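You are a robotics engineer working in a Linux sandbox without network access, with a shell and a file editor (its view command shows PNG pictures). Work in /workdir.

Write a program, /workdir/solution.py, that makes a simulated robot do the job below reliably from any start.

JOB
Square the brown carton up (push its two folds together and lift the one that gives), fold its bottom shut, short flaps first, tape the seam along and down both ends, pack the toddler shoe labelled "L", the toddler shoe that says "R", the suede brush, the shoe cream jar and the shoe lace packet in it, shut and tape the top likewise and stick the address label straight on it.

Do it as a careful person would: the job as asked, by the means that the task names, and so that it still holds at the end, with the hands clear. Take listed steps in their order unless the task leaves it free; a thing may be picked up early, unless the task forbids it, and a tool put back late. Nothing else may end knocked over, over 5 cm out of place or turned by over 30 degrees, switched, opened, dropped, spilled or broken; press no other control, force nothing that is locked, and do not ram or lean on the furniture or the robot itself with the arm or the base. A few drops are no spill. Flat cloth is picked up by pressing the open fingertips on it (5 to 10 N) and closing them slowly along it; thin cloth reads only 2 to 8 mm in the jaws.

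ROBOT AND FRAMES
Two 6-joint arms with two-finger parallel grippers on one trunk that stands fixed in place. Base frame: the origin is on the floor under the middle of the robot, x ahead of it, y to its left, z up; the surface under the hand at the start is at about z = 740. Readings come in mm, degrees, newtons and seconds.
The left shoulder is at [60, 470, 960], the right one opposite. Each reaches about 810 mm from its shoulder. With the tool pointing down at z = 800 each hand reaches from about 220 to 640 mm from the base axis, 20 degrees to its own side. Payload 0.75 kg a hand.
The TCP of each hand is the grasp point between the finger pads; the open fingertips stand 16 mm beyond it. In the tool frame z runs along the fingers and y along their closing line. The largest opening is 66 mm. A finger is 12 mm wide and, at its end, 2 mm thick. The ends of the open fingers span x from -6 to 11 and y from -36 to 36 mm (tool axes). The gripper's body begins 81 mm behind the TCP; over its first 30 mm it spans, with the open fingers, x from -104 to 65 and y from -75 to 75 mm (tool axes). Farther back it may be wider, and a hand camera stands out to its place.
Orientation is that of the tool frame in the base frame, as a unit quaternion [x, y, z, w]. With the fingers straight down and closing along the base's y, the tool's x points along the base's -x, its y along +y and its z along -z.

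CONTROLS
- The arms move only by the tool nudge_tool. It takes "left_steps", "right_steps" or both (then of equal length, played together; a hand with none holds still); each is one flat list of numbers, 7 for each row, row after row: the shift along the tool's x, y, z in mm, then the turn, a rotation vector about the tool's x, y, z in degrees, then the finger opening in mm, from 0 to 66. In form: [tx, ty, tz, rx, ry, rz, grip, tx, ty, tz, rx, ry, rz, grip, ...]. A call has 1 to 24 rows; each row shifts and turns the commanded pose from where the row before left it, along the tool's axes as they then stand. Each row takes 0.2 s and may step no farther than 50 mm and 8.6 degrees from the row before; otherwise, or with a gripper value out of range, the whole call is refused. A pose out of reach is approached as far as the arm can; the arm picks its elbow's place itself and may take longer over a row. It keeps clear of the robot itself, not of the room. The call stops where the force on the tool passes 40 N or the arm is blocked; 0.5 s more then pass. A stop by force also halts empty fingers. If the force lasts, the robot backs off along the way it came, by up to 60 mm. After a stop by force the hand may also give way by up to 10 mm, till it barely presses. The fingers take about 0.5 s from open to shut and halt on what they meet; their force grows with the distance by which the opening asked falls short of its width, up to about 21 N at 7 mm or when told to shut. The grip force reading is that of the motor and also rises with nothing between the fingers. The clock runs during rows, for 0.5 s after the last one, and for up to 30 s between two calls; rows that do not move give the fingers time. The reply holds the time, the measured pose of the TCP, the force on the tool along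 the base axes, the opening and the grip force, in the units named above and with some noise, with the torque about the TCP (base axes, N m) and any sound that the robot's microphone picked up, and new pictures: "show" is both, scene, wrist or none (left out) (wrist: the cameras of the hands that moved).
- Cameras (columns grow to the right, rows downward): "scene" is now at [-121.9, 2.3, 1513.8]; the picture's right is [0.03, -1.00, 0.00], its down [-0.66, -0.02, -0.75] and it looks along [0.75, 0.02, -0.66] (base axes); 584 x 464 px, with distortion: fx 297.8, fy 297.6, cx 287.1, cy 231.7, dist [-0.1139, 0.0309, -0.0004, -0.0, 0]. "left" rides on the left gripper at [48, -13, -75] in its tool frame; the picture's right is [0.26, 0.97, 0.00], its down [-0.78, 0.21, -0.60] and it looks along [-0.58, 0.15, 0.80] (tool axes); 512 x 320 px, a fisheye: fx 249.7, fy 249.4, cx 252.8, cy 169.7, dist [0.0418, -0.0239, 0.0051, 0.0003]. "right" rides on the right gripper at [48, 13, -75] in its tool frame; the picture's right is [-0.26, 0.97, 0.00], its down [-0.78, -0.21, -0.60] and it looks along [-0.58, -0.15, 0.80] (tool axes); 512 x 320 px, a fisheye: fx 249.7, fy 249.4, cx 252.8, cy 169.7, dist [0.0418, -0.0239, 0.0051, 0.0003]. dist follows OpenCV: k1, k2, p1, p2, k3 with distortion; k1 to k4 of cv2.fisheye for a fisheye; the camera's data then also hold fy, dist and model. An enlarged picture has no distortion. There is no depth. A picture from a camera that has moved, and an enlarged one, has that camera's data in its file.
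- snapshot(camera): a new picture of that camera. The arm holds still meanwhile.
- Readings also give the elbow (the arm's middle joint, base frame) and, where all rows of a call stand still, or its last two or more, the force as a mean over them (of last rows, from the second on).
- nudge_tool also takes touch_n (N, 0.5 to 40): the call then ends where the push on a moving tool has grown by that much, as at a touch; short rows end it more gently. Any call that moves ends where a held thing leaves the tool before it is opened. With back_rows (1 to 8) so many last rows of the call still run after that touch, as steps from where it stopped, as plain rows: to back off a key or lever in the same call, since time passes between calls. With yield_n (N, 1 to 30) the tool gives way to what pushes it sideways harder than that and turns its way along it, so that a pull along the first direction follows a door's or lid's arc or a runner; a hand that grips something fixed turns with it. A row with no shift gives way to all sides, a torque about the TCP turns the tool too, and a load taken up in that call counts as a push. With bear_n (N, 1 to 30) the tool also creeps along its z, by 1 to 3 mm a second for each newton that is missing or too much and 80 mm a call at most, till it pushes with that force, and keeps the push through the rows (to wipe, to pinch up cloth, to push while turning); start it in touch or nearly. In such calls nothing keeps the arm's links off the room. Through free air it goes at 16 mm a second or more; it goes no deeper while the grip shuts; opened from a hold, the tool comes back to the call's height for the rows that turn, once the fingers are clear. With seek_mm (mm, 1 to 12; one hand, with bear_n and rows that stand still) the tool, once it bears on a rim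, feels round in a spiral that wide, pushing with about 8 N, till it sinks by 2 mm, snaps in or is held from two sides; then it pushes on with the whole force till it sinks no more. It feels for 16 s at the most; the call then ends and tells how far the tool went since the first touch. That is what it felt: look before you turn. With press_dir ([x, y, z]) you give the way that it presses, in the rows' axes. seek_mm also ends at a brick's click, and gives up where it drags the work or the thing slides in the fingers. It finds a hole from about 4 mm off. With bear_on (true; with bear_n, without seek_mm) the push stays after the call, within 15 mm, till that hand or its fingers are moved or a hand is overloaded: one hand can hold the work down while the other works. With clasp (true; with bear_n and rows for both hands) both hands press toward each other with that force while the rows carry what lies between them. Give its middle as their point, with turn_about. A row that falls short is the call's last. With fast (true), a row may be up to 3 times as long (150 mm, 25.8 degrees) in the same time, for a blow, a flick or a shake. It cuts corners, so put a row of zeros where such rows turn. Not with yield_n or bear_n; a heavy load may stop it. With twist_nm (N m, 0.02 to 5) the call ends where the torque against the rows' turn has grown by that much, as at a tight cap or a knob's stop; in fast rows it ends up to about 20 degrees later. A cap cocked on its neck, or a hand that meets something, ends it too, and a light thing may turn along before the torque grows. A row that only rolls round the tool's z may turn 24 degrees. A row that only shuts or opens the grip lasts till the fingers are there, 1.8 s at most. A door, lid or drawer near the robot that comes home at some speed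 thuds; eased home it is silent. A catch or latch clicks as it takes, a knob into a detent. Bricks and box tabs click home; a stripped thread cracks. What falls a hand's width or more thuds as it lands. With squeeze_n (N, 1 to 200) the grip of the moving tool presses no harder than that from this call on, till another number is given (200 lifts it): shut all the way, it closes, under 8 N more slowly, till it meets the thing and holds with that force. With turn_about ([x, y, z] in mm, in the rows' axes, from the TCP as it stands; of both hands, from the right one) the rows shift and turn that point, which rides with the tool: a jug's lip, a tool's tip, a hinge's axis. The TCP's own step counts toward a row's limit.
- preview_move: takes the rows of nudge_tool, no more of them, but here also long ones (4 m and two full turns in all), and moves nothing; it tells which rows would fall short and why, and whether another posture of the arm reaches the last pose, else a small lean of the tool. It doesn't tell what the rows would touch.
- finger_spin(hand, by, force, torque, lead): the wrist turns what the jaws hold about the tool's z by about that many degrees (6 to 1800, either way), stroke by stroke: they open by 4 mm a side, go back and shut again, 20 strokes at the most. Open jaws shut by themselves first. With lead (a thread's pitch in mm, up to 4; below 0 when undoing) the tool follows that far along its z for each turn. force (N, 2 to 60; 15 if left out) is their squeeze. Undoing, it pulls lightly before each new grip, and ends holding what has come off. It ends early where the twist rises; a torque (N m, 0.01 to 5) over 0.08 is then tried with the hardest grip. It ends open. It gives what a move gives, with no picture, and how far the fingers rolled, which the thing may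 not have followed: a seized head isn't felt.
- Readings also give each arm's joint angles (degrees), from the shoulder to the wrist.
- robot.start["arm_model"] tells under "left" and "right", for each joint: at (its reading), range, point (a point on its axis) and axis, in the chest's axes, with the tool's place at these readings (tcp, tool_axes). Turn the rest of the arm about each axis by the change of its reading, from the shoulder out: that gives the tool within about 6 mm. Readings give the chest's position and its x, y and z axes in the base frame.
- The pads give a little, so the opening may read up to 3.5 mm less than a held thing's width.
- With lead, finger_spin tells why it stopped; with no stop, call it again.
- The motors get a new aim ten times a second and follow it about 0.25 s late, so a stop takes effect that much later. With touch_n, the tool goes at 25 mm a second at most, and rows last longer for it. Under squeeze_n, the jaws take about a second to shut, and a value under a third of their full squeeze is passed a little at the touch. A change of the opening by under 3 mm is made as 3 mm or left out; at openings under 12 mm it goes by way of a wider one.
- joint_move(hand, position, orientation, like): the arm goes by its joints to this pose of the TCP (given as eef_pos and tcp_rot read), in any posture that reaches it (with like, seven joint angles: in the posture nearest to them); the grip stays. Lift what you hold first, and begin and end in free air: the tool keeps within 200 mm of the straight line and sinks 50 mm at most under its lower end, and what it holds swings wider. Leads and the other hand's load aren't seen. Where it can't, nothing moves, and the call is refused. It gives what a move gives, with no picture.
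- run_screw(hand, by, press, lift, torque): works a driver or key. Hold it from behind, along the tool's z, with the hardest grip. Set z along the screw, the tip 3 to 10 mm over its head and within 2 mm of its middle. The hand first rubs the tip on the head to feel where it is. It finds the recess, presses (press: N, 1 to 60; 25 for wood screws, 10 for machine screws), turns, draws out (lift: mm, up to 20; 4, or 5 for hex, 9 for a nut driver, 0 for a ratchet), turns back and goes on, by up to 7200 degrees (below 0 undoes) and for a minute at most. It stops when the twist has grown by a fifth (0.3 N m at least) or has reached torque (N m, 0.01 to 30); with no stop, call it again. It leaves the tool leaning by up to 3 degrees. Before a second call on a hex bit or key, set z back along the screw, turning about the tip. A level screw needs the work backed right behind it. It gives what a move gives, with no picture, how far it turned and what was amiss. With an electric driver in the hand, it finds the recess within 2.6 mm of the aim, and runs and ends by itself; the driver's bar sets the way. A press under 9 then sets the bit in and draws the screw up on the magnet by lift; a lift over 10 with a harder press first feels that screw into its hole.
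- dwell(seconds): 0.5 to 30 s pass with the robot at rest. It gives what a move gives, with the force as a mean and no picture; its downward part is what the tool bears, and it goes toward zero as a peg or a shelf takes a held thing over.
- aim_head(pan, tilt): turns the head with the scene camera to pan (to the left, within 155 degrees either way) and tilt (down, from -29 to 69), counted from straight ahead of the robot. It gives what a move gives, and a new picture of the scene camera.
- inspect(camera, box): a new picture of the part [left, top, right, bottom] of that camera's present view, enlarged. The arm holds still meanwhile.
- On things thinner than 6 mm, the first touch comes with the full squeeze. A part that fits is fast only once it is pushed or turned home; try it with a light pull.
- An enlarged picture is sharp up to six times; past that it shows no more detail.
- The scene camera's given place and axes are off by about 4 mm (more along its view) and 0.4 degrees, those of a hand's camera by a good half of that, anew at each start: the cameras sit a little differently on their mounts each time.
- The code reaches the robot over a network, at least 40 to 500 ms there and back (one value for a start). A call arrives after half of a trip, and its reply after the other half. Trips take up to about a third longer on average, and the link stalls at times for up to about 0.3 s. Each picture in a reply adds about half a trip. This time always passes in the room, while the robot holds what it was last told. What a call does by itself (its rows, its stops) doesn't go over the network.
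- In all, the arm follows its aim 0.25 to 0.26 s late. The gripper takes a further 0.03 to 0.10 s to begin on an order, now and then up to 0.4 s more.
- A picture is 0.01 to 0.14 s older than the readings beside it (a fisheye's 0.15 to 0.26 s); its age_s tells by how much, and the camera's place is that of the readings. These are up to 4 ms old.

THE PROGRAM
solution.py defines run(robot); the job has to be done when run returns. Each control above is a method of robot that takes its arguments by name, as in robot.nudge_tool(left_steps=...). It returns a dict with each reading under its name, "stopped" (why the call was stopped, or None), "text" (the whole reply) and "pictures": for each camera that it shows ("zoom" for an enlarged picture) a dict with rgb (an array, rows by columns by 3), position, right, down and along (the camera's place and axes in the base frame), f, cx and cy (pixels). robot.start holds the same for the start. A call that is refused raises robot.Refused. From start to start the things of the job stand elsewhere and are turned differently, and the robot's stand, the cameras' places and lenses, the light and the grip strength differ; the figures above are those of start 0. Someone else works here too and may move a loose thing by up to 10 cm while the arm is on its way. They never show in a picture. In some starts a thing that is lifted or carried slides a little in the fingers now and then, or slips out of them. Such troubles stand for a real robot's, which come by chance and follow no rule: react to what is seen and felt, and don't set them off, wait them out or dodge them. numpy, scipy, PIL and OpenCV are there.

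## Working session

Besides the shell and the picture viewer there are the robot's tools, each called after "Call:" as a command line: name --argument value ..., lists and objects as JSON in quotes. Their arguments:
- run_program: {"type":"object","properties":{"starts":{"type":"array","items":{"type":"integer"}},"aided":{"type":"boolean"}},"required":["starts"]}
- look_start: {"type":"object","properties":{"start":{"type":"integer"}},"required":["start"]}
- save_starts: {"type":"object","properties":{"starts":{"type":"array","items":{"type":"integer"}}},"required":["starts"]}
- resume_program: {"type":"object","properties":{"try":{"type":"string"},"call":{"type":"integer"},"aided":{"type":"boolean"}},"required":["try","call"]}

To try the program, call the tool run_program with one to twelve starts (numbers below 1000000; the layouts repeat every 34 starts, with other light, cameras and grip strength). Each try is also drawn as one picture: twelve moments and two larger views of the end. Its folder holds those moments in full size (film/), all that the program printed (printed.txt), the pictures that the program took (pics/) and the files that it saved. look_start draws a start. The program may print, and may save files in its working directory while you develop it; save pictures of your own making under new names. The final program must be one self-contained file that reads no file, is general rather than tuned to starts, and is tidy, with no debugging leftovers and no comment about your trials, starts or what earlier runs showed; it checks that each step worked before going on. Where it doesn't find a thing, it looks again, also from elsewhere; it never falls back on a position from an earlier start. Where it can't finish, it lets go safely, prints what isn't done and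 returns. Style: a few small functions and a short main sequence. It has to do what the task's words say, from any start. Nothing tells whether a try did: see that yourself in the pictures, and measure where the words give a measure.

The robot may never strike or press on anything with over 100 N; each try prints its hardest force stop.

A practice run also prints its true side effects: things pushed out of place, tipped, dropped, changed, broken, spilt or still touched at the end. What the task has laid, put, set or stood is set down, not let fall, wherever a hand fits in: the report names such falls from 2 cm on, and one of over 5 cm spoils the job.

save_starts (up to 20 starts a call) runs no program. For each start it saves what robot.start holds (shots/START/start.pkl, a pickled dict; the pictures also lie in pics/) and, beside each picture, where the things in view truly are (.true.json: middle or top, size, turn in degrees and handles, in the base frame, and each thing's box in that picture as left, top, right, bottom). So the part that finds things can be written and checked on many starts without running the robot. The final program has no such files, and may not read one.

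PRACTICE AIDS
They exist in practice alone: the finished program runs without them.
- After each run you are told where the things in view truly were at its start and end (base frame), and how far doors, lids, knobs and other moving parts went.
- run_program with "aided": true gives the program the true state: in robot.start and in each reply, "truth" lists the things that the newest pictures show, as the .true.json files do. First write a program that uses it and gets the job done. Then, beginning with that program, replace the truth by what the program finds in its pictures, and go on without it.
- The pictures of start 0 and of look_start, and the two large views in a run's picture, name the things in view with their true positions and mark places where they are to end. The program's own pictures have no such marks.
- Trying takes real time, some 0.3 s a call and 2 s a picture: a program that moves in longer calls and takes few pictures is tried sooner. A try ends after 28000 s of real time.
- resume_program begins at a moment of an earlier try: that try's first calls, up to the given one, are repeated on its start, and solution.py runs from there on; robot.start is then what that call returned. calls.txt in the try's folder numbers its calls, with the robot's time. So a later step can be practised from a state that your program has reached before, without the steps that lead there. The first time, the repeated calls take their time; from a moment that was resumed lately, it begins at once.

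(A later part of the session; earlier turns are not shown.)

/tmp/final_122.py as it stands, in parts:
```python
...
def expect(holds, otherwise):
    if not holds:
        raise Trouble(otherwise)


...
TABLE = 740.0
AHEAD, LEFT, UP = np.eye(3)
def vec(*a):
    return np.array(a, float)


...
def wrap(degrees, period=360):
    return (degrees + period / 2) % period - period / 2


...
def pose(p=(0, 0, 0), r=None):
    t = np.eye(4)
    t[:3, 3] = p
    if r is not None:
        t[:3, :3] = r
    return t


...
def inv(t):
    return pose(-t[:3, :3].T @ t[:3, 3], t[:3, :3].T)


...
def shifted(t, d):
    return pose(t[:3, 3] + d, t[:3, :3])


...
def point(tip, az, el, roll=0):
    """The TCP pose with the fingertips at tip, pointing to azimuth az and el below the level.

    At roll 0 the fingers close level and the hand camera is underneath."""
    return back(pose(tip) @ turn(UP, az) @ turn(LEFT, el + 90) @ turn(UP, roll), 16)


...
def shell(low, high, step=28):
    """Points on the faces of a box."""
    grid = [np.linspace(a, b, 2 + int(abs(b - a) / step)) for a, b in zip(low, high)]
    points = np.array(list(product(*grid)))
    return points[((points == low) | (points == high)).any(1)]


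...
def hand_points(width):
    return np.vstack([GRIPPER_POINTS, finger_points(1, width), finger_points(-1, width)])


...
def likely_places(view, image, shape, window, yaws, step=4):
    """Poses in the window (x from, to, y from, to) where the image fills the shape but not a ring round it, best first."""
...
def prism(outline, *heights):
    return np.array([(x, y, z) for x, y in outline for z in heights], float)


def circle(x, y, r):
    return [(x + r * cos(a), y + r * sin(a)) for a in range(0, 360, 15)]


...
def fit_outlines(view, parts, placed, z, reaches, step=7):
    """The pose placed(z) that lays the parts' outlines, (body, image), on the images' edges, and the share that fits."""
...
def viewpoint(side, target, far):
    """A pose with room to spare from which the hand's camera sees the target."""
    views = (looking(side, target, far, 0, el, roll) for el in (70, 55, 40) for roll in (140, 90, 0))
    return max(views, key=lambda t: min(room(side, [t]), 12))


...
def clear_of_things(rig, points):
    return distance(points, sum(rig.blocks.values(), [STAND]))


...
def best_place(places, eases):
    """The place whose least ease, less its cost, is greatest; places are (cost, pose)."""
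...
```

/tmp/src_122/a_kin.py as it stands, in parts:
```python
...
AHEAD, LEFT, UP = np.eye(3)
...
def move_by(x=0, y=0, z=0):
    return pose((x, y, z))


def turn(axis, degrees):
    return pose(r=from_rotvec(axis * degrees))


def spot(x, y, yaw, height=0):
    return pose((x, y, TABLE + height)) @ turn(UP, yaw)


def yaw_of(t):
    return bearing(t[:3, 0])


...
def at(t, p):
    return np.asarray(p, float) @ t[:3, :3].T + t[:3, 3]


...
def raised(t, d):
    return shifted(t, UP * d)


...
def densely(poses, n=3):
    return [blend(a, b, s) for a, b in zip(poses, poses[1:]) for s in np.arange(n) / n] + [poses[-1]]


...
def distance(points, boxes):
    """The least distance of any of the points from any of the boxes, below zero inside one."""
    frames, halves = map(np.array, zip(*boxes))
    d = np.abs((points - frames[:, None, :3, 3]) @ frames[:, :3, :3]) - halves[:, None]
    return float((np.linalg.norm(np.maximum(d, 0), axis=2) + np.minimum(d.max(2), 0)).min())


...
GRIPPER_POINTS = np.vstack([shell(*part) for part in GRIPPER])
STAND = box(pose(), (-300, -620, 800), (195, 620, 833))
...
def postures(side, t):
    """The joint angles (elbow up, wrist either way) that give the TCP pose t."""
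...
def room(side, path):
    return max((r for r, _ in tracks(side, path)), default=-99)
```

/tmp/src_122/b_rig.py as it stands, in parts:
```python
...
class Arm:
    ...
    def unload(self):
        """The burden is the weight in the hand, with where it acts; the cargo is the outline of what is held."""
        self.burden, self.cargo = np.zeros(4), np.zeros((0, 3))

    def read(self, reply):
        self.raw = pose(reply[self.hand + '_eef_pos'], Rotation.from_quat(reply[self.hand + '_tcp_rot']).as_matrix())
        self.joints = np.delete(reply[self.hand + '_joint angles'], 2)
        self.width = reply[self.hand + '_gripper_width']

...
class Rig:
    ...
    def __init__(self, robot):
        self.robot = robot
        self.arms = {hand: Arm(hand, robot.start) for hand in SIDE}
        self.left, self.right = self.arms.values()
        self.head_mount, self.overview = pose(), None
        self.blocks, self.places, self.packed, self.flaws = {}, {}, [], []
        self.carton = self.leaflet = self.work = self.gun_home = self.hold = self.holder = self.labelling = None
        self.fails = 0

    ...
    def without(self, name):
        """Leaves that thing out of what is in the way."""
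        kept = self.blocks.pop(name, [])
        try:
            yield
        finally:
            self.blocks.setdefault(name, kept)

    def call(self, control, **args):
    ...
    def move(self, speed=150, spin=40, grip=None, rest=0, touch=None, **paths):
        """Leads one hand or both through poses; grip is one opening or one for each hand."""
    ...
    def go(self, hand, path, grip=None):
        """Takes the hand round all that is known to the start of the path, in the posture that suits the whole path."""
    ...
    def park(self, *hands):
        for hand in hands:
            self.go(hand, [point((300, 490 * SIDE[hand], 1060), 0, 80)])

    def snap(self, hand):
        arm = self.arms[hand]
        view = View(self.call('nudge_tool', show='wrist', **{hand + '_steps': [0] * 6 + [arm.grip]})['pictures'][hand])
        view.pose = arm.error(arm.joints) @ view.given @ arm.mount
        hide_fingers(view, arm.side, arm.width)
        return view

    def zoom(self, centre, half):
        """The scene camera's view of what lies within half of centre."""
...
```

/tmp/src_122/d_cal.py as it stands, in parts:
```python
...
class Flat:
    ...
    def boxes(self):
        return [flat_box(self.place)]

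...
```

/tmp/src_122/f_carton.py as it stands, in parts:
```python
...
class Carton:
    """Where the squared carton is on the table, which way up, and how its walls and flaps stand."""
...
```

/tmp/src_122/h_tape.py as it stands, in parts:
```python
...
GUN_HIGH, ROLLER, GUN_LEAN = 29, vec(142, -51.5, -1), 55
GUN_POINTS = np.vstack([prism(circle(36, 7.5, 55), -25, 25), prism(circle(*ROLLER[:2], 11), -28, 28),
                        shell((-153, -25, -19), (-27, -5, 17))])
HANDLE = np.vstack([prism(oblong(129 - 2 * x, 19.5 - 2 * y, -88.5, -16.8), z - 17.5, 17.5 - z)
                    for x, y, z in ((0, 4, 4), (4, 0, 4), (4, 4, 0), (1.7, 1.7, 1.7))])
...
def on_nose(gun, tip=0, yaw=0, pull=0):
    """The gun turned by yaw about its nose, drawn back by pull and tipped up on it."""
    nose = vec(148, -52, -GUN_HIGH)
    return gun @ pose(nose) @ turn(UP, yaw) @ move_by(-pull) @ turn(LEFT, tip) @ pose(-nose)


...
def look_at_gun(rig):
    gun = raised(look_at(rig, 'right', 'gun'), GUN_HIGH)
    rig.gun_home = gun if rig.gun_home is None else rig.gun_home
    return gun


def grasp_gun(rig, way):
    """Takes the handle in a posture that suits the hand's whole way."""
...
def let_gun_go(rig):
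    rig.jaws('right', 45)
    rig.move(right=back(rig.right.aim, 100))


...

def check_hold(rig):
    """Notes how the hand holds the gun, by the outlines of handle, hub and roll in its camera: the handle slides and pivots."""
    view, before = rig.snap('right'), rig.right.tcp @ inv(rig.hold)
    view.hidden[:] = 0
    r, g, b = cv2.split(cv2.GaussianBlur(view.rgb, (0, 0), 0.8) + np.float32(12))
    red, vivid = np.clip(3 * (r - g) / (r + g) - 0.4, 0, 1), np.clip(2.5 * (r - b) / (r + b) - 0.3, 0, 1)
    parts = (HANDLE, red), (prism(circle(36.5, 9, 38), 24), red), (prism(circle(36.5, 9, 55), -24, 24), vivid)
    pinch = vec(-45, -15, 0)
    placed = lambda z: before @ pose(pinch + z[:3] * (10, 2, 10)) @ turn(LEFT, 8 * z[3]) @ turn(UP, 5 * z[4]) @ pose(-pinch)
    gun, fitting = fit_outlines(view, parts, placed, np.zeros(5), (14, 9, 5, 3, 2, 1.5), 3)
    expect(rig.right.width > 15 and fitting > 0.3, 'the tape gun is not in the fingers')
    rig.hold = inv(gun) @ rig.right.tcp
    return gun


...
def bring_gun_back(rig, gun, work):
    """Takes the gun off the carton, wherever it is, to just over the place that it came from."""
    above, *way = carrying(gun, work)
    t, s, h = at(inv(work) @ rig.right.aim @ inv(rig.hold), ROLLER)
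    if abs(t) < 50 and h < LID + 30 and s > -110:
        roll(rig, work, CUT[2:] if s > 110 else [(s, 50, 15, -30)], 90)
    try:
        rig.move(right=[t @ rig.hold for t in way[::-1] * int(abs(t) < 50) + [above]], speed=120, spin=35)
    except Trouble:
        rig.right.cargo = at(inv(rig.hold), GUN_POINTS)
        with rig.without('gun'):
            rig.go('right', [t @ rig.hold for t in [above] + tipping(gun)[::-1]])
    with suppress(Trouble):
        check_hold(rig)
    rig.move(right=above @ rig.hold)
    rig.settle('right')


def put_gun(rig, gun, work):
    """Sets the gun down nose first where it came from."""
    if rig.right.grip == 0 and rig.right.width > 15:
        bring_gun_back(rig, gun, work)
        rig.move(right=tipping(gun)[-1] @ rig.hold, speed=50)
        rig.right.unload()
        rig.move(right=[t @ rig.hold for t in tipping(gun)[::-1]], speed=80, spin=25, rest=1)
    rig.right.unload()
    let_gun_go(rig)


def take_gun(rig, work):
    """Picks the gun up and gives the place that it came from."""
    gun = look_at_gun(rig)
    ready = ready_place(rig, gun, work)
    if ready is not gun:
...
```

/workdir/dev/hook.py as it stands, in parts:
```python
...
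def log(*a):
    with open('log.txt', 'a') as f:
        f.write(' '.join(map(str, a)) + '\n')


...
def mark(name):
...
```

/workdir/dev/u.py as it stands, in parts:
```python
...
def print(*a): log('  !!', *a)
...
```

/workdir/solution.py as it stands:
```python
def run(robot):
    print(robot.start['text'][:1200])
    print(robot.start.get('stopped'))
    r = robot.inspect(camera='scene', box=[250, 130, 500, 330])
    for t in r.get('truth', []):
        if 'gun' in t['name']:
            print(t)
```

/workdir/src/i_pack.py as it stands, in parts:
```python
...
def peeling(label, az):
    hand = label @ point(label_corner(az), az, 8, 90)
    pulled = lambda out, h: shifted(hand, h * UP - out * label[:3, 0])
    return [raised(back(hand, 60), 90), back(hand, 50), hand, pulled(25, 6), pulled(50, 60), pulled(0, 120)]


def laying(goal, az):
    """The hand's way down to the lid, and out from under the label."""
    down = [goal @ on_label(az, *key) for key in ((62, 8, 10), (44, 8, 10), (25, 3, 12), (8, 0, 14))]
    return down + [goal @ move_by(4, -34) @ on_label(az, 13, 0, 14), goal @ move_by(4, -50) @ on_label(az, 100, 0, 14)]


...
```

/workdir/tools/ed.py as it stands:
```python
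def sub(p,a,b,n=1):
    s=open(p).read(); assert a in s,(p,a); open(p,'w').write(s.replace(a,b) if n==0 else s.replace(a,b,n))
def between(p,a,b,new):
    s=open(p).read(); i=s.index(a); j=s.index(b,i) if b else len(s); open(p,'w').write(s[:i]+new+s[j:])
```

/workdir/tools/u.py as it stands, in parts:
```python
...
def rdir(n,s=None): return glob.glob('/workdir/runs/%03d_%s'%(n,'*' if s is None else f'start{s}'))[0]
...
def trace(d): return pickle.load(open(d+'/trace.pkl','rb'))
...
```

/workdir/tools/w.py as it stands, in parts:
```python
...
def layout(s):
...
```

```bash
cd /workdir; cat > /tmp/lab.py <<'E'
exec(open('/workdir/tools/dry2.py').read().split("if __name__")[0])
exec(open('/workdir/tools/w.py').read().split("def fake_rig")[0].split('\n',1)[1])
class R: pass
for st in range(34):
    F,Gn,A,I=layout(st); label=raised(A,75)
    ok=[(az,int(room(-1,densely(peeling(label,az),2)))) for az in range(-30,121,15)]
    print(st,label[:2,3],'yaw %d'%yaw_of(label),' '.join('%d:%d'%o for o in ok if o[1]>-20))
work=raised(USUAL,UPRIGHT)
for t,yaw in ((-42,-90),(42,-90),(-22,0),(-42,90),(42,90)):
  for s in (-50,-20,25):
    goal=work@move_by(t,s,LID)@turn(UP,yaw)
    print(t,yaw,s,' '.join('%d:%d'%(az,room(-1,densely(laying(goal,az),2))) for az in range(-30,121,15)))
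E
time python3 /tmp/lab.py
```

```text
0 [ 534. -456.] yaw 0 -30:28 -15:22 0:9 15:22 30:28 45:26 60:23 75:18 90:10 105:0
1 [ 561. -500.] yaw 0 -30:27 -15:17 0:16 15:28 30:26 45:23 60:19 75:12 90:2
2 [ 431. -477.] yaw 13 0:9 15:21 30:28 45:27 60:23 75:14 90:4 105:-5 120:-16
3 [ 584. -511.] yaw -36 -30:18 -15:23 0:26 15:25 30:19 45:22 60:27 75:24 90:21 105:15 120:5
4 [ 438. -505.] yaw 16 -15:5 0:17 15:28 30:27 45:25 60:19 75:9 90:-1 105:-13
5 [ 511. -350.] yaw 0 -30:27 -15:28 0:20 15:6 30:21 45:28 60:26 75:23 90:19 105:11 120:1
6 [ 557. -560.] yaw -14 -30:27 -15:25 0:15 15:19 30:27 45:25 60:21 75:16 90:8 105:-5
7 [ 511. -350.] yaw 0 -30:27 -15:28 0:20 15:6 30:21 45:28 60:26 75:23 90:19 105:11 120:1
8 [ 561. -400.] yaw 0 -30:26 -15:28 0:16 15:17 30:27 45:26 60:23 75:18 90:11 105:0
9 [ 561. -400.] yaw 0 -30:26 -15:28 0:16 15:17 30:27 45:26 60:23 75:18 90:11 105:0
10 [ 511. -550.] yaw 0 -30:21 -15:6 0:19 15:28 30:27 45:24 60:19 75:12 90:3 105:-11
11 [ 561. -400.] yaw 0 -30:26 -15:28 0:16 15:17 30:27 45:26 60:23 75:18 90:11 105:0
12 [ 511. -450.] yaw 0 -30:28 -15:18 0:3 15:18 30:27 45:27 60:24 75:20 90:13 105:3 120:-10
13 [ 511. -400.] yaw 0 -30:28 -15:24 0:9 15:10 30:23 45:28 60:26 75:22 90:16 105:9 120:-4
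14 [ 511. -450.] yaw 0 -30:28 -15:18 0:3 15:18 30:27 45:27 60:24 75:20 90:13 105:3 120:-10
15 [ 551. -480.] yaw 2 -30:28 -15:15 0:14 15:28 30:27 45:24 60:20 75:13 90:4 105:-12
16 [ 558. -518.] yaw -29 -30:23 -15:26 0:28 15:16 30:15 45:28 60:27 75:24 90:20 105:13 120:4
17 [ 565. -377.] yaw 8 -30:27 -15:23 0:17 15:21 30:27 45:24 60:20 75:14 90:5 105:-10
18 [ 444. -560.] yaw -8 -30:13 15:16 30:26 45:27 60:25 75:21 90:10 105:0 120:-11
19 [ 414. -578.] yaw -9 -30:8 15:15 30:26 45:28 60:25 75:19 90:9 105:0 120:-10
20 [ 386. -451.] yaw 8 15:8 30:18 45:28 60:27 75:21 90:13 105:4 120:-3
21 [ 435. -533.] yaw -21 -30:25 -15:15 30:10 45:19 60:28 75:27 90:23 105:14 120:4
22 [ 602. -538.] yaw 29 -30:26 -15:25 0:21 15:16 30:10 45:-3
23 [ 511. -450.] yaw 0 -30:28 -15:18 0:3 15:18 30:27 45:27 60:24 75:20 90:13 105:3 120:-10
24 [ 567. -492.] yaw 24 -30:19 -15:23 0:26 15:23 30:19 45:12 60:2
25 [ 427. -526.] yaw -6 -30:12 15:10 30:21 45:28 60:26 75:22 90:13 105:3 120:-6
26 [ 547. -385.] yaw 13 -30:28 -15:16 0:14 15:28 30:27 45:24 60:20 75:13 90:3 105:-16
27 [ 556. -433.] yaw 9 -30:28 -15:16 0:16 15:28 30:26 45:23 60:19 75:11 90:1
28 [ 524. -363.] yaw -32 -30:16 -15:22 0:26 15:28 30:24 45:9 60:14 75:28 90:27 105:24 120:19
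29 [ 394. -378.] yaw -25 -30:26 -15:28 0:27 15:15 75:10 90:19 105:28 120:25
30 [ 511. -450.] yaw 0 -30:28 -15:18 0:3 15:18 30:27 45:27 60:24 75:20 90:13 105:3 120:-10
31 [ 613. -485.] yaw 33 -30:26 -15:25 0:22 15:17 30:10 45:-1
32 [ 496. -479.] yaw 4 -30:20 -15:9 0:12 15:22 30:28 45:26 60:23 75:17 90:9 105:-3 120:-18
33 [ 511. -450.] yaw 0 -30:28 -15:18 0:3 15:18 30:27 45:27 60:24 75:20 90:13 105:3 120:-10
-42 -90 -50 -30:-99 -15:5 0:16 15:24 30:29 45:33 60:31 75:24 90:18 105:26 120:21
-42 -90 -20 -30:-99 -15:3 0:15 15:23 30:29 45:32 60:33 75:24 90:17 105:26 120:22
-42 -90 25 -30:-99 -15:-1 0:12 15:20 30:27 45:31 60:33 75:24 90:17 105:18 120:23
42 -90 -50 -30:-99 -15:-99 0:-4 15:11 30:20 45:25 60:27 75:27 90:25 105:21 120:16
42 -90 -20 -30:-99 -15:-99 0:-16 15:10 30:19 45:24 60:27 75:27 90:25 105:22 120:17
42 -90 25 -30:-99 -15:-99 0:-99 15:6 30:16 45:23 60:26 75:27 90:25 105:22 120:18
-22 0 -50 -30:37 -15:34 0:38 15:34 30:29 45:21 60:11 75:-1 90:-99 105:-99 120:-99
-22 0 -20 -30:37 -15:34 0:38 15:36 30:31 45:23 60:15 75:4 90:-99 105:-99 120:-99
-22 0 25 -30:37 -15:35 0:37 15:38 30:33 45:27 60:19 75:9 90:-3 105:-99 120:-99
-42 90 -50 -30:6 -15:-99 0:-99 15:-99 30:-99 45:-99 60:-99 75:-99 90:-99 105:-99 120:-99
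-42 90 -20 -30:10 -15:-99 0:-99 15:-99 30:-99 45:-99 60:-99 75:-99 90:-99 105:-99 120:-99
-42 90 25 -30:15 -15:1 0:-99 15:-99 30:-99 45:-99 60:-99 75:-99 90:-99 105:-99 120:-99
42 90 -50 -30:-99 -15:-99 0:-99 15:-99 30:-99 45:-99 60:-99 75:-99 90:-99 105:-99 120:-99
42 90 -20 -30:-99 -15:-99 0:-99 15:-99 30:-99 45:-99 60:-99 75:-99 90:-99 105:-99 120:-99
42 90 25 -30:-99 -15:-99 0:-99 15:-99 30:-99 45:-99 60:-99 75:-99 90:-99 105:-99 120:-99
real	0m2.104s
user	0m2.080s
sys	0m0.106s
```

```bash
cd /workdir; grep -n -E "^(STAND|FIXTURES|GRIPPER_POINTS|UPRIGHT|LID|ON_FLAPS)|UPRIGHT, |LID, " src/*.py | cut -c1-220 | head; sed -n '/^def hand_boxes/,/^def /p;/^GRIPPER/,/^def /p;/^def point(/,/^def /p' src/a_kin.py | head -50; cat > /tmp/lab2.py <<'E'
exec(open('/workdir/tools/u.py').read())
for wx,wy,wyaw in ((375,-10,62),(385,-20,62),(365,0,66)):
  work=spot(wx,wy,wyaw,UPRIGHT); print(wx,wy,wyaw)
  for t,yaw in ((-42,-90),(-20,-90),(0,-90),(42,-90)):
    for s in (-55,-20):
      goal=work@move_by(t,s,LID)@turn(UP,yaw)
      print(' ',t,yaw,s,' '.join('%d:%d/%d'%(az,distance(np.vstack([at(t_, GRIPPER_POINTS) for t_ in laying(goal, az)]),[STAND]),room(-1,densely(laying(goal,az),2))) for az in (10,20,30,40,50)),'left',int(room(1, [dab(goal, 25, 0, 90), dab(goal, 48, -22), dab(goal, -48, -22)])))
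E
python3 /tmp/lab2.py
```

```text
src/a_kin.py:173:GRIPPER_POINTS = np.vstack([shell(*part) for part in GRIPPER])
src/a_kin.py:174:STAND = box(pose(), (-300, -620, 800), (195, 620, 833))
src/a_kin.py:175:FIXTURES = [STAND, box(pose(), (-300, -2000, 600), (2000, 2000, TABLE)), box(pose(), (-280, -60, 800), (-90, 60, 1600))]
src/f_carton.py:6:ON_FLAPS, UPRIGHT, LID = 137, 52, 54
src/k_main.py:138:    low = choose_work_place(rig, UPRIGHT, rig.work[:2, 3], lambda work: upright_eases(rig, high, work))
def point(tip, az, el, roll=0):
    """The TCP pose with the fingertips at tip, pointing to azimuth az and el below the level.

    At roll 0 the fingers close level and the hand camera is underneath."""
    return back(pose(tip) @ turn(UP, az) @ turn(LEFT, el + 90) @ turn(UP, roll), 16)


def box(frame, low, high):
GRIPPER = [((-22, -75, -108), (22, 75, -81)), ((20, -26, -100), (65, 26, -70)), ((-105, -23, -150), (-20, 23, -98)),
           ((-30, -32, -225), (30, 32, -108))]
GRIPPER_POINTS = np.vstack([shell(*part) for part in GRIPPER])
STAND = box(pose(), (-300, -620, 800), (195, 620, 833))
FIXTURES = [STAND, box(pose(), (-300, -2000, 600), (2000, 2000, TABLE)), box(pose(), (-280, -60, 800), (-90, 60, 1600))]


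def finger_points(side, width):
375 -10 62
  -42 -90 -55 10:17/22 20:15/26 30:17/30 40:15/32 50:14/33 left 4
  -42 -90 -20 10:-13/20 20:-12/25 30:-13/29 40:-12/31 50:-9/33 left 20
  -20 -90 -55 10:27/19 20:26/24 30:22/27 40:21/30 50:15/32 left 10
  -20 -90 -20 10:-3/17 20:-4/22 30:-3/26 40:-4/29 50:-3/31 left 22
  0 -90 -55 10:32/16 20:28/21 30:26/25 40:21/28 50:18/30 left 14
  0 -90 -20 10:6/14 20:4/20 30:6/24 40:4/27 50:6/29 left 23
  42 -90 -55 10:36/8 20:32/15 30:29/20 40:25/24 50:21/26 left 19
  42 -90 -20 10:25/5 20:24/13 30:22/19 40:20/23 50:14/25 left 26
385 -20 62
  -42 -90 -55 10:27/23 20:25/27 30:22/30 40:21/33 50:14/34 left -10
  -42 -90 -20 10:-3/21 20:-5/26 30:-3/29 40:-5/32 50:-3/33 left 16
  -20 -90 -55 10:32/20 20:28/24 30:26/28 40:21/31 50:18/32 left 0
  -20 -90 -20 10:6/18 20:5/23 30:6/27 40:5/30 50:6/32 left 19
  0 -90 -55 10:34/17 20:31/22 30:27/26 40:23/29 50:18/31 left 5
  0 -90 -20 10:16/15 20:14/21 30:16/25 40:14/28 50:14/30 left 20
  42 -90 -55 10:40/9 20:36/16 30:31/21 40:26/24 50:21/27 left 13
  42 -90 -20 10:31/7 20:28/15 30:25/20 40:21/24 50:18/26 left 23
365 0 66
  -42 -90 -55 10:12/23 20:12/27 30:12/30 40:12/33 50:14/34 left 13
  -42 -90 -20 10:-14/21 20:-15/26 30:-14/29 40:-12/32 50:-9/33 left 23
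  -20 -90 -55 10:21/20 20:21/24 30:21/28 40:19/31 50:15/32 left 17
  -20 -90 -20 10:-10/18 20:-10/23 30:-10/27 40:-10/30 50:-7/32 left 23
  0 -90 -55 10:29/17 20:26/22 30:23/26 40:21/29 50:18/30 left 19
  0 -90 -20 10:-2/15 20:-2/21 30:-2/25 40:-2/28 50:0/30 left 24
  42 -90 -55 10:34/9 20:31/16 30:27/21 40:25/24 50:20/26 left 23
  42 -90 -20 10:14/7 20:14/14 30:14/20 40:14/23 50:14/26 left 25
```

```bash
cd /workdir; cat > /tmp/lab2.py <<'E'
exec(open('/workdir/tools/u.py').read())
for wx,wy,wyaw in ((375,-10,62),(385,-20,62),(365,0,66)):
  work=spot(wx,wy,wyaw,UPRIGHT); print(wx,wy,wyaw)
  B=Carton(raised(work,-UPRIGHT),move_by(z=UPRIGHT),SHUT,SHUT).boxes()
  for t,yaw in ((-42,-90),(0,-90),(20,-90),(42,-90)):
    for s in (-20,-5,10):
      goal=work@move_by(t,s,LID)@turn(UP,yaw)
      P=lambda az:np.vstack([at(t_, GRIPPER_POINTS) for t_ in laying(goal, az)])
      print(' ',t,yaw,s,' '.join('%d:%d/%d/%d'%(az,distance(P(az),[STAND]),distance(P(az),B),room(-1,densely(laying(goal,az),2))) for az in (10,20,30,40)),'left',int(room(1, [dab(goal, 25, 0, 90), dab(goal, 48, -22), dab(goal, -48, -22)])))
E
python3 /tmp/lab2.py
```

```text
375 -10 62
  -42 -90 -20 10:-13/-1/20 20:-12/0/25 30:-13/0/29 40:-12/5/31 left 20
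  -42 -90 -5 10:-15/7/20 20:-16/5/24 30:-14/4/28 40:-12/10/31 left 22
  -42 -90 10 10:-16/16/19 20:-16/16/23 30:-15/13/27 40:-15/13/30 left 21
  0 -90 -20 10:6/-1/14 20:4/-1/20 30:6/-1/24 40:4/-1/27 left 23
  0 -90 -5 10:-7/3/13 20:-8/0/19 30:-7/-1/23 40:-8/-1/27 left 23
  0 -90 10 10:-14/17/12 20:-15/10/18 30:-14/0/23 40:-12/1/26 left 22
  20 -90 -20 10:15/-1/10 20:14/-1/17 30:15/-1/22 40:14/-1/25 left 25
  20 -90 -5 10:2/4/9 20:0/-1/16 30:2/-1/21 40:0/-1/25 left 24
  20 -90 10 10:-11/17/8 20:-12/10/15 30:-11/0/20 40:-12/-1/24 left 23
  42 -90 -20 10:25/-1/5 20:24/-1/13 30:22/-1/19 40:20/-1/23 left 26
  42 -90 -5 10:12/4/4 20:11/-1/12 30:12/-1/18 40:11/-1/22 left 25
  42 -90 10 10:0/17/3 20:-2/11/11 30:0/0/17 40:-2/-1/22 left 24
385 -20 62
  -42 -90 -20 10:-3/-1/21 20:-5/0/26 30:-3/0/29 40:-5/5/32 left 16
  -42 -90 -5 10:-14/7/21 20:-14/5/25 30:-14/4/29 40:-12/10/32 left 20
  -42 -90 10 10:-16/16/20 20:-16/16/25 30:-14/13/28 40:-12/13/31 left 22
  0 -90 -20 10:16/-1/15 20:14/-1/21 30:16/-1/25 40:14/-1/28 left 20
  0 -90 -5 10:2/3/15 20:1/0/20 30:2/-1/24 40:1/-1/28 left 23
  0 -90 10 10:-10/17/14 20:-11/10/19 30:-10/0/24 40:-11/1/27 left 23
  20 -90 -20 10:25/-1/12 20:24/-1/18 30:22/-1/23 40:20/-1/26 left 22
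  20 -90 -5 10:12/4/11 20:10/-1/17 30:12/-1/22 40:10/-1/26 left 25
  20 -90 10 10:-1/17/10 20:-2/10/17 30:-1/0/21 40:-2/-1/25 left 24
  42 -90 -20 10:31/-1/7 20:28/-1/15 30:25/-1/20 40:21/-1/24 left 23
  42 -90 -5 10:22/4/6 20:21/-1/14 30:22/-1/19 40:18/-1/23 left 26
  42 -90 10 10:9/17/5 20:7/11/13 30:9/0/19 40:7/-1/23 left 25
365 0 66
  -42 -90 -20 10:-14/-1/21 20:-15/0/26 30:-14/0/29 40:-12/5/32 left 23
  -42 -90 -5 10:-16/7/21 20:-16/5/25 30:-14/4/29 40:-12/10/32 left 21
  -42 -90 10 10:-16/16/20 20:-16/16/25 30:-15/13/28 40:-15/13/31 left 20
  0 -90 -20 10:-2/-1/15 20:-2/-1/21 30:-2/-1/25 40:-2/-1/28 left 24
  0 -90 -5 10:-14/3/15 20:-14/0/20 30:-14/-1/24 40:-12/-1/28 left 22
  0 -90 10 10:-16/17/14 20:-16/10/19 30:-14/0/24 40:-12/1/27 left 21
  20 -90 -20 10:5/-1/12 20:5/-1/18 30:5/-1/23 40:5/-1/26 left 24
  20 -90 -5 10:-8/4/11 20:-7/-1/17 30:-8/-1/22 40:-7/-1/26 left 23
  20 -90 10 10:-15/17/10 20:-16/10/17 30:-14/0/21 40:-12/-1/25 left 21
  42 -90 -20 10:14/-1/7 20:14/-1/14 30:14/-1/20 40:14/-1/23 left 25
  42 -90 -5 10:0/4/6 20:0/-1/14 30:0/-1/19 40:0/-1/23 left 24
  42 -90 10 10:-12/17/5 20:-12/11/13 30:-12/0/19 40:-12/-1/23 left 23
```

```bash
cd /workdir; cat tools/ed.py; cp /tmp/final_122.py /workdir/v/final_122.py; cd src; python3 - <<'E'
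exec(open('/workdir/tools/ed.py').read())
s=open('h_tape.py').read()
def rep(a,b):
    global s
    assert s.count(a)==1,a
    s=s.replace(a,b)
rep('''def check_hold(rig):
    """Notes how the hand holds the gun, by the outlines of handle, hub and roll in its camera: the handle slides and pivots."""
    view, before = rig.snap('right'), rig.right.tcp @ inv(rig.hold)
    view.hidden[:] = 0
    r, g, b = cv2.split(cv2.GaussianBlur(view.rgb, (0, 0), 0.8) + np.float32(12))
    red, vivid = np.clip(3 * (r - g) / (r + g) - 0.4, 0, 1), np.clip(2.5 * (r - b) / (r + b) - 0.3, 0, 1)
    parts = (HANDLE, red), (prism(circle(36.5, 9, 38), 24), red), (prism(circle(36.5, 9, 55), -24, 24), vivid)
    pinch''','''def gun_parts(view):
    """Handle, roll and hub, each with the image in which it stands out."""
    r, g, b = cv2.split(cv2.GaussianBlur(view.rgb, (0, 0), 0.8) + np.float32(12))
    red, vivid = np.clip(3 * (r - g) / (r + g) - 0.4, 0, 1), np.clip(2.5 * (r - b) / (r + b) - 0.3, 0, 1)
    return (HANDLE, red), (prism(circle(36.5, 9, 55), -24, 24), vivid), (prism(circle(36.5, 9, 38), 24), red)


def gun_held(rig):
    return rig.right.grip == 0 and rig.right.width > 15


def check_hold(rig):
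    """Notes how the hand holds the gun, by its outlines in the hand's camera: the handle slides and pivots."""
    view, before = rig.snap('right'), rig.right.tcp @ inv(rig.hold)
    view.hidden[:] = 0
    pinch''')
rep('''fit_outlines(view, parts, placed, np.zeros(5), (14, 9, 5, 3, 2, 1.5), 3)
    expect(rig.right.width > 15 and''','''fit_outlines(view, gun_parts(view), placed, np.zeros(5), (14, 9, 5, 3, 2, 1.5), 3)
    expect(gun_held(rig) and''')
rep('''    except Trouble:
        rig.right.cargo''','''    except Trouble:
        if not gun_held(rig):
            raise
        rig.right.cargo''')
rep('''    with suppress(Trouble):
        check_hold(rig)
    rig.move(right=above''','''    with suppress(Trouble):
        check_hold(rig)
    expect(gun_held(rig), 'the tape gun is not in the fingers')
    rig.move(right=above''')
rep('''    """Sets the gun down nose first where it came from."""
    if rig.right.grip == 0 and rig.right.width > 15:
        bring_gun_back(rig, gun, work)
''','''    """Sets the gun down nose first where it came from, or notes that it has fallen."""
    try:
        expect(gun_held(rig), 'the tape gun is not in the fingers')
        bring_gun_back(rig, gun, work)
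''')
rep('''speed=80, spin=25, rest=1)
    rig.right.unload()
    let_gun_go(rig)
''','''speed=80, spin=25, rest=1)
    except Trouble:
        if gun_held(rig):
            raise
        print('The tape gun has slipped out of the fingers.')
        rig.fallen_from = gun
    rig.right.unload()
    let_gun_go(rig)
''')
s+='''


# ---------------------------------------------------------------- a gun that has fallen

def resting(roll, pitch):
    attitude = turn(LEFT, pitch) @ turn(AHEAD, roll)
    return raised(attitude, -at(attitude, GUN_POINTS)[:, 2].min())


RESTS = resting(0, 0), resting(180, 0), resting(-90, -21), resting(90, -7)


def fits_of_gun(view, window):
    """For each way that the gun can rest, how well it fits what is seen in the window, and its pose."""
    parts = gun_parts(view)
    for rest in RESTS:
        shape = [at(rest, body) for body, _ in parts[:2]]
        for fill, guess in likely_places(view, parts[1][1] + parts[0][1], shape, window, range(-90, 91, 6))[:2]:
            hub_shows = at(inv(guess @ rest), view.pose[:3, 3])[2] > 60
            placed = lambda z: guess @ move_by(*z[:2] * 25) @ turn(UP, z[2] * 15) @ rest
            gun, share = fit_outlines(view, parts[:2 + hub_shows], placed, np.zeros(3), (12, 7, 4, 3))
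            yield fill * share, gun


def by_tail(gun, tip=0, lean=90, roll=0):
    """The hand on the handle's tail, round which the gun pivots as it is tipped on its nose."""
    level = spot(*gun[:2, 3], yaw_of(gun), GUN_HIGH)
    tail = at(on_nose(level, tip, 0, -0.4 * tip), (-90, -17 * gun[2, 2], 0))
    return point(tail, yaw_of(gun), lean, roll) @ move_by(z=14)


def swinging_over(gun, goal, roll, way_round):
    """The hand's way: up till the gun hangs, half round, and down along an arc that lays it on its other face."""
    start, top = by_tail(gun, 0, 90, roll), raised(by_tail(goal, 60, 90, roll + 180), 140)
    hanging = pose(top[:3, 3], start[:3, :3])
    angle = wrap(yaw_of(goal) - yaw_of(gun)) + 180 * way_round
    up = [start, raised(by_tail(gun, 60, 90, roll), 40), raised(by_tail(gun, 60, 90, roll), 140)]
    down = [raised(by_tail(goal, 75, 50, roll + 180), 60)] + [by_tail(goal, a, 85 - 0.5 * a, roll + 180) for a in range(70, -1, -10)]
    return up + [hanging @ turn(UP, -a) for a in np.linspace(0, angle, 7)] + down


def turn_gun_over(rig, gun):
    def eases(way):
        yield room(-1, densely(way))
        yield clear_of_things(rig, at(pose(way[3][:3, 3]), shell((-90, -90, -260), (90, 90, 0)))) + 10
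        yield clear_of_things(rig, np.vstack([at(t, hand_points(50)) for t in way])) + 8

    ways = [((pull + aside) / 30, swinging_over(gun, shifted(rig.fallen_from, (-pull, -aside, 0)), roll, way_round))
            for pull, aside, roll, way_round in product((0, 30, 60), (0, 30, 60), (0, 180), (1, -1))]
    with rig.without('gun'):
        way = best_place(ways, eases)
    grasp_gun(rig, densely(way))
    rig.move(right=way, speed=80, spin=30, rest=1)
    let_gun_go(rig)


def topple_gun(rig, gun):
    """Pushes a gun that stands on edge over on its plate."""
    top = raised(gun @ move_by(36, 7.5), 35)
    way = [point(at(top, (0, 0, z)) + h * UP, yaw_of(gun), 80) for z, h in ((55, 110), (55, 0), (-30, 0), (-10, 110))]
    rig.go('right', way, grip=0)
    rig.move(right=way[1])
    rig.move(right=way[2:], speed=50)
'''
open('h_tape.py','w').write(s)
s=open('b_rig.py').read()
rep('self.gun_home = self.hold','self.gun_home = self.fallen_from = self.hold')
open('b_rig.py','w').write(s)
E
cd ..; cat > dev/g1.py <<'E'
def gun_truth(g):
    r = g.call('inspect', camera='scene', box=[250, 130, 580, 400])
    t = [t for t in r['truth'] if 'gun' in t['name']][0]
    log('   GUN', t['centre'], t['yaw'], t['tilt'], t['handles']); return t
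def pics(g):
    g.park('right'); t = gun_truth(g)
    g.zoom(vec(450, -330, TABLE + 30), 300)
    g.go('right', [viewpoint(-1, vec(*t['centre'][:2], TABLE + 30), 280)], grip=66); g.snap('right')
    return t
def dev_main(g):
    global SHOW
    gun = look_at_gun(g); g.fallen_from = gun
    for k in range(2):
        SHOW = True
        turn_gun_over(g, gun)
        SHOW = False
        t = pics(g)
        gun = spot(*t['centre'][:2], t['yaw']) @ RESTS[t['tilt'] > 120]
        mark('over%d' % k)
E
python3 tools/mk.py u.py,g1.py 123_3422 tape1
```

```text
def sub(p,a,b,n=1):
    s=open(p).read(); assert a in s,(p,a); open(p,'w').write(s.replace(a,b) if n==0 else s.replace(a,b,n))
def between(p,a,b,new):
    s=open(p).read(); i=s.index(a); j=s.index(b,i) if b else len(s); open(p,'w').write(s[:i]+new+s[j:])
123_start3422 call 190
```

Call:
resume_program --try "123_start3422" --call 190 --aided true

```text
start 3422: the program ran to its end; ended at 365 s after 3 calls; force stops 0; side effects: none; picture: runs/125_start3422/film.png
truly, at the start (base frame, mm): brown carton middle [406.0, 71.0, 742.0], turned -89.0 degrees; toddler shoe middle [349.0, 369.0, 762.0], turned -9.0 degrees; brown carton inside top [362.0, 70.0, 828.0], turned -89.0 degrees; toddler shoe middle [366.0, 276.0, 762.0], turned 0.0 degrees; suede brush middle [504.0, 261.0, 754.0], turned -102.0 degrees; shoe cream jar middle [492.0, 434.0, 759.0], turned 140.0 degrees; shoe lace packet middle [605.0, 307.0, 751.0], turned 111.0 degrees; address label middle [601.0, -538.0, 815.0], turned -60.0 degrees; brown carton back bottom flap middle [316.0, -101.0, 752.0], turned to 0.0 degrees (shut 90.0, open 0.0); brown carton back wall middle [410.0, -99.0, 752.0], turned to 178.0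 degrees (shut 90.0, open 0.0); brown carton front bottom flap middle [313.0, 69.0, 742.0], turned to 0.0 degrees (shut 90.0, open 0.0); brown carton left bottom flap middle [316.0, 104.0, 749.0], turned to 0.0 degrees (shut 90.0, open 0.0); brown carton left wall middle [406.0, 106.0, 749.0], turned to 2.0 degrees (shut 90.0, open 0.0); brown carton back top flap middle [504.0, -97.0, 752.0], turned to 0.0 degrees (shut 90.0, open 0.0); brown carton left top flap middle [496.0, 108.0, 749.0], turned to 0.0 degrees (shut 90.0, open 0.0); brown carton front top flap middle [500.0, 73.0, 742.0], turned to 0.0 degrees (shut 90.0, open 0.0)
truly, at the end (base frame, mm): brown carton middle [336.0, -95.0, 876.0], turned -26.0 degrees; toddler shoe middle [349.0, 369.0, 762.0], turned -9.0 degrees; brown carton inside top [374.0, -17.0, 921.0], turned -26.0 degrees; toddler shoe middle [366.0, 276.0, 762.0], turned 0.0 degrees; suede brush middle [503.0, 265.0, 754.0], turned -103.0 degrees; shoe cream jar middle [492.0, 434.0, 759.0], turned 140.0 degrees; shoe lace packet middle [605.0, 307.0, 751.0], turned 111.0 degrees; address label middle [601.0, -538.0, 815.0], turned -60.0 degrees; red tape gun middle [507.0, -317.0, 769.0], turned 5.0 degrees; brown carton back bottom flap middle [399.0, 20.0, 927.0], turned to 90.3 degrees (shut 90.0, open 0.0); brown carton back wall middle [418.0, 58.0, 876.0], turned to 92.3 degrees (shut 90.0, open 0.0); label feeder middle [624.0, -526.0, 777.0], turned -60.0 degrees; brown carton right bottom flap middle [448.0, -51.0, 923.0], turned to 90.0 degrees (shut 90.0, open 0.0); brown carton left bottom flap middle [306.0, 15.0, 923.0], turned to 90.0 degrees (shut 90.0, open 0.0); brown carton front bottom flap middle [355.0,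 -56.0, 927.0], turned to 90.2 degrees (shut 90.0, open 0.0); brown carton right wall middle [486.0, -72.0, 876.0], turned to 87.7 degrees (shut 90.0, open 0.0)
truly, parts that move: brown carton back bottom flap turns from 90 (shut) to 0 (open) degrees: 0 at the start, -2.5 to 90.3 on the way, 90.3 at the end; brown carton back wall turns from 90 (shut) to 0 (open) degrees: 178 at the start, 85.7 to 178 on the way, 92.3 at the end; brown carton front bottom flap turns from 90 (shut) to 0 (open) degrees: 0 at the start, -1.9 to 90.3 on the way, 90.2 at the end; brown carton left bottom flap turns from 90 (shut) to 0 (open) degrees: 0 at the start, -0.2 to 113.7 on the way, 90 at the end; brown carton left wall turns from 90 (shut) to 0 (open) degrees: 2 at the start, 2 to 94.3 on the way, 87.7 at the end; brown carton back top flap turns from 90 (shut) to 0 (open) degrees: 0 at the start, -0.5 to 5.3 on the way, 1.3 at the end; brown carton left top flap turns from 90 (shut) to 0 (open) degrees: 0 at the start, 0 to 0 on the way, 0 at the end; brown carton front top flap turns from 90 (shut) to 0 (open) degrees: 0 at the start, -2.4 to 3.9 on the way, 1.2 at the end
```

```bash
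cd /workdir; cut -c1-220 runs/125*/log.txt; cat > /tmp/gt.py <<'E'
exec(open('/workdir/tools/u.py').read())
T=trace(rdir(int(sys.argv[1]),*sys.argv[2:3])); last=None
for e in T:
    for t in e['r'].get('truth',[]):
        if 'gun' in t['name']:
            k=(t['centre'],t['yaw'],t.get('tilt'))
            if k!=last: print(e['n'],e['at'][-2:],k,t.get('handles'),'aim',e['aim']['right'][:3,3].round(),'F',e['r'].get('right_contact_force'),e['r'].get('right_gripper_width'),e['r'].get('heard') or '')
            last=k
E
python3 /tmp/gt.py 125
```

```text
   n ['look_closely'] gun (506 -314 6) moved 0 err [-0.1  2.2  0.8]
FAIL Refusal('a place is out of reach of the right arm') [('dev_main', 2495), ('turn_gun_over', 1689), ('grasp_gun', 1473), ('go', 468)]
== end call 193 t 364.5 real 263 cpu 1
192 ['go', 'swing'] ([507.0, -317.0, 769.0], 5.0, 0) [[416.0, -343.0, 769.0]] aim [ 522. -361.  926.] F [9.5, 2.2, -0.7] 65.8 
```

```bash
cd /workdir; sed -n '/^LIMITS/p;/^def room/,/^def /p;/^def tracks/,/^def /p;/^def joint_room/,/^def /p' src/a_kin.py; cat > /tmp/s1.py <<'E'
exec(open('/workdir/tools/u.py').read())
gun=spot(506,-314,6,29)
for roll,wr in product((0,180),(1,-1)):
    way=swinging_over(gun,gun,roll,wr); print(roll,wr,room(-1,densely(way)),[int(room(-1,[t])) for t in way])
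for t in way: print(t[:3,3],[q.round() for q in postures(-1,t)][:2])
E
python3 /tmp/s1.py
```

```text
LIMITS = np.array([[-175, -104, 2, -175, -105, -175], [175, 70, 178, 175, 126, 175]], float)
def joint_room(q):
    return float(np.min(np.minimum(q - LIMITS[0], LIMITS[1] - q)))


def tracks(side, path):
def tracks(side, path):
    """For each wrist posture: the least room to a limit or a singular posture along the path, and its joint angles."""
    choices = [postures(side, t) for t in path]
    found = []
    for track in np.unwrap(choices, axis=0, period=360).transpose(1, 0, 2) if all(choices) else []:
        jump = np.abs(np.diff(track, axis=0, prepend=track[:1])).max()
        found.append((min(joint_room(track), track[:, 2].min() - 35, np.abs(track[:, 4]).min() - 5, 90 - jump), track))
    return found


def room(side, path):
def room(side, path):
    return max((r for r, _ in tracks(side, path)), default=-99)
0 1 -99 [34, -4, -99, -99, -99, -99, -99, -99, -99, -99, 9, 14, 14, 14, 14, 14, 14, 13, 11]
0 -1 -99 [34, -4, -99, -99, -99, -99, -99, -99, -99, -99, 9, 14, 14, 14, 14, 14, 14, 13, 11]
180 1 -99 [8, -4, -99, -99, -99, -99, -99, -99, -99, -99, 31, 29, 31, 32, 32, 32, 30, 29, 27]
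180 -1 -99 [8, -4, -99, -99, -99, -99, -99, -99, -99, -99, 31, 29, 31, 32, 32, 32, 30, 29, 27]
[ 418.3 -340.3  771. ] [array([  20.,   27.,  113.,   -0.,   40., -166.]), array([ 20.,  27., 113., 180., -40.,  14.])]
[ 585.5 -322.7 1002.6] [array([  16.,   45.,   31.,   -0.,  104., -170.]), array([  16.,   45.,   31.,  180., -104.,   10.])]
[ 585.5 -322.7 1102.6] []
[ 585.5 -322.7 1102.6] []
[ 585.5 -322.7 1102.6] []
[ 585.5 -322.7 1102.6] []
[ 585.5 -322.7 1102.6] []
[ 585.5 -322.7 1102.6] []
[ 585.5 -322.7 1102.6] []
[ 585.5 -322.7 1102.6] []
[ 650.1 -315.9 1038.9] [array([17., 26., 67., -9., 48., 15.]), array([  17.,   26.,   67.,  171.,  -48., -165.])]
[ 627.7 -318.3  975.1] [array([ 17.,  23.,  83., -13.,  35.,  19.]), array([  17.,   23.,   83.,  167.,  -35., -161.])]
[ 584.3 -322.9  962.3] [array([ 18.,  18.,  92., -12.,  37.,  20.]), array([  18.,   18.,   92.,  168.,  -37., -160.])]
[ 543.8 -327.1  942.7] [array([ 19.,  14.,  99., -11.,  37.,  20.]), array([  19.,   14.,   99.,  169.,  -37., -160.])]
[ 507.3 -331.   917. ] [array([ 20.,  12., 106.,  -9.,  38.,  20.]), array([  20.,   12.,  106.,  171.,  -38., -160.])]
[ 475.7 -334.3  886. ] [array([ 20.,  12., 112.,  -8.,  37.,  20.]), array([  20.,   12.,  112.,  172.,  -37., -160.])]
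[ 449.9 -337.   850.6] [array([ 21.,  14., 116.,  -6.,  36.,  19.]), array([  21.,   14.,  116.,  174.,  -36., -161.])]
[ 430.5 -339.   811.9] [array([ 21.,  18., 118.,  -5.,  34.,  18.]), array([  21.,   18.,  118.,  175.,  -34., -162.])]
[ 418.1 -340.3  771. ] [array([ 21.,  25., 117.,  -2.,  33.,  16.]), array([  21.,   25.,  117.,  178.,  -33., -164.])]
```

```bash
cd /workdir/src; python3 - <<'E'
exec(open('/workdir/tools/ed.py').read())
between('h_tape.py','def swinging_over','def turn_gun_over','''def swinging_over(gun, goal, roll, way_round):
    """The hand's way: up till the gun hangs, half round, and down along an arc that lays it on its other face."""
    start, angle = by_tail(gun, 0, 90, roll), wrap(yaw_of(goal) - yaw_of(gun)) + 180 * way_round
    hanging = pose(by_tail(goal)[:3, 3] + 250 * UP, start[:3, :3])
    down = [raised(by_tail(goal, a, 85 - a / 2, roll + 180), 30 * (a > 70)) for a in range(80, -1, -10)]
    return [start, raised(start, 150)] + [hanging @ turn(UP, -a) for a in np.linspace(0, angle, 7)] + down


''')
sub('h_tape.py',"shell((-90, -90, -260), (90, 90, 0))","shell((-90, -90, -250), (90, 90, 0))")
E
cd ..; python3 /tmp/s1.py | head -4; python3 tools/mk.py u.py,g1.py 123_3422 tape1
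```

```text
0 1 8.61256769049541 [34, 60, 42, 42, 42, 42, 42, 38, 8, 12, 14, 14, 14, 14, 14, 14, 13, 11]
0 -1 -5.0 [34, 60, 42, 42, 42, 42, 41, 11, 8, 12, 14, 14, 14, 14, 14, 14, 13, 11]
180 1 -5.0 [8, 8, 8, 11, 41, 42, 42, 42, 42, 32, 29, 31, 32, 32, 32, 30, 29, 27]
180 -1 8.89909956282284 [8, 8, 8, 38, 42, 42, 42, 42, 42, 32, 29, 31, 32, 32, 32, 30, 29, 27]
123_start3422 call 190
```

Call:
resume_program --try "123_start3422" --call 190 --aided true

```text
start 3422: the program ran to its end; ended at 401 s after 16 calls; force stops 0; side effects: none; picture: runs/126_start3422/film.png
truly, at the start (base frame, mm): brown carton middle [406.0, 71.0, 742.0], turned -89.0 degrees; toddler shoe middle [349.0, 369.0, 762.0], turned -9.0 degrees; brown carton inside top [362.0, 70.0, 828.0], turned -89.0 degrees; toddler shoe middle [366.0, 276.0, 762.0], turned 0.0 degrees; suede brush middle [504.0, 261.0, 754.0], turned -102.0 degrees; shoe cream jar middle [492.0, 434.0, 759.0], turned 140.0 degrees; shoe lace packet middle [605.0, 307.0, 751.0], turned 111.0 degrees; address label middle [601.0, -538.0, 815.0], turned -60.0 degrees; brown carton back bottom flap middle [316.0, -101.0, 752.0], turned to 0.0 degrees (shut 90.0, open 0.0); brown carton back wall middle [410.0, -99.0, 752.0], turned to 178.0 degrees (shut 90.0, open 0.0); brown carton front bottom flap middle [313.0, 69.0, 742.0], turned to 0.0 degrees (shut 90.0, open 0.0); brown carton left bottom flap middle [316.0, 104.0, 749.0], turned to 0.0 degrees (shut 90.0, open 0.0); brown carton left wall middle [406.0, 106.0, 749.0], turned to 2.0 degrees (shut 90.0, open 0.0); brown carton back top flap middle [504.0, -97.0, 752.0], turned to 0.0 degrees (shut 90.0, open 0.0); brown carton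 left top flap middle [496.0, 108.0, 749.0], turned to 0.0 degrees (shut 90.0, open 0.0); brown carton front top flap middle [500.0, 73.0, 742.0], turned to 0.0 degrees (shut 90.0, open 0.0)
truly, at the end (base frame, mm): brown carton middle [336.0, -95.0, 876.0], turned -26.0 degrees; toddler shoe middle [349.0, 369.0, 762.0], turned -9.0 degrees; brown carton inside top [374.0, -17.0, 921.0], turned -26.0 degrees; toddler shoe middle [366.0, 276.0, 762.0], turned 0.0 degrees; suede brush middle [503.0, 265.0, 754.0], turned -103.0 degrees; shoe cream jar middle [492.0, 434.0, 759.0], turned 140.0 degrees; shoe lace packet middle [605.0, 307.0, 751.0], turned 111.0 degrees; address label middle [601.0, -538.0, 815.0], turned -60.0 degrees; brown carton back bottom flap middle [399.0, 20.0, 927.0], turned to 90.3 degrees (shut 90.0, open 0.0); brown carton back wall middle [418.0, 58.0, 876.0], turned to 92.3 degrees (shut 90.0, open 0.0); brown carton right bottom flap middle [448.0, -51.0, 923.0], turned to 90.0 degrees (shut 90.0, open 0.0); brown carton left bottom flap middle [306.0, 15.0, 923.0], turned to 90.0 degrees (shut 90.0, open 0.0); brown carton front bottom flap middle [355.0, -56.0, 927.0], turned to 90.2 degrees (shut 90.0, open 0.0); brown carton left wall middle [268.0, 36.0, 876.0], turned to 87.7 degrees (shut 90.0, open 0.0); brown carton right wall middle [486.0, -72.0, 876.0], turned to 87.7 degrees (shut 90.0, open 0.0); brown carton back top flap middle [418.0, 58.0, 783.0], turned to 1.3 degrees (shut 90.0, open 0.0)
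truly, parts that move: brown carton back bottom flap turns from 90 (shut) to 0 (open) degrees: 0 at the start, 0 to 90.3 on the way, 90.3 at the end; brown carton back wall turns from 90 (shut) to 0 (open) degrees: 178 at the start, 92.3 to 178 on the way, 92.3 at the end; brown carton front bottom flap turns from 90 (shut) to 0 (open) degrees: 0 at the start, 0 to 90.2 on the way, 90.2 at the end; brown carton left bottom flap turns from 90 (shut) to 0 (open) degrees: 0 at the start, 0 to 90 on the way, 90 at the end; brown carton left wall turns from 90 (shut) to 0 (open) degrees: 2 at the start, 2 to 87.7 on the way, 87.7 at the end; brown carton back top flap turns from 90 (shut) to 0 (open) degrees: 0 at the start, 0 to 1.3 on the way, 1.3 at the end; brown carton left top flap turns from 90 (shut) to 0 (open) degrees: 0 at the start, 0 to 0 on the way, 0 at the end; brown carton front top flap turns from 90 (shut) to 0 (open) degrees: 0 at the start, 0 to 1.2 on the way, 1.2 at the end
```

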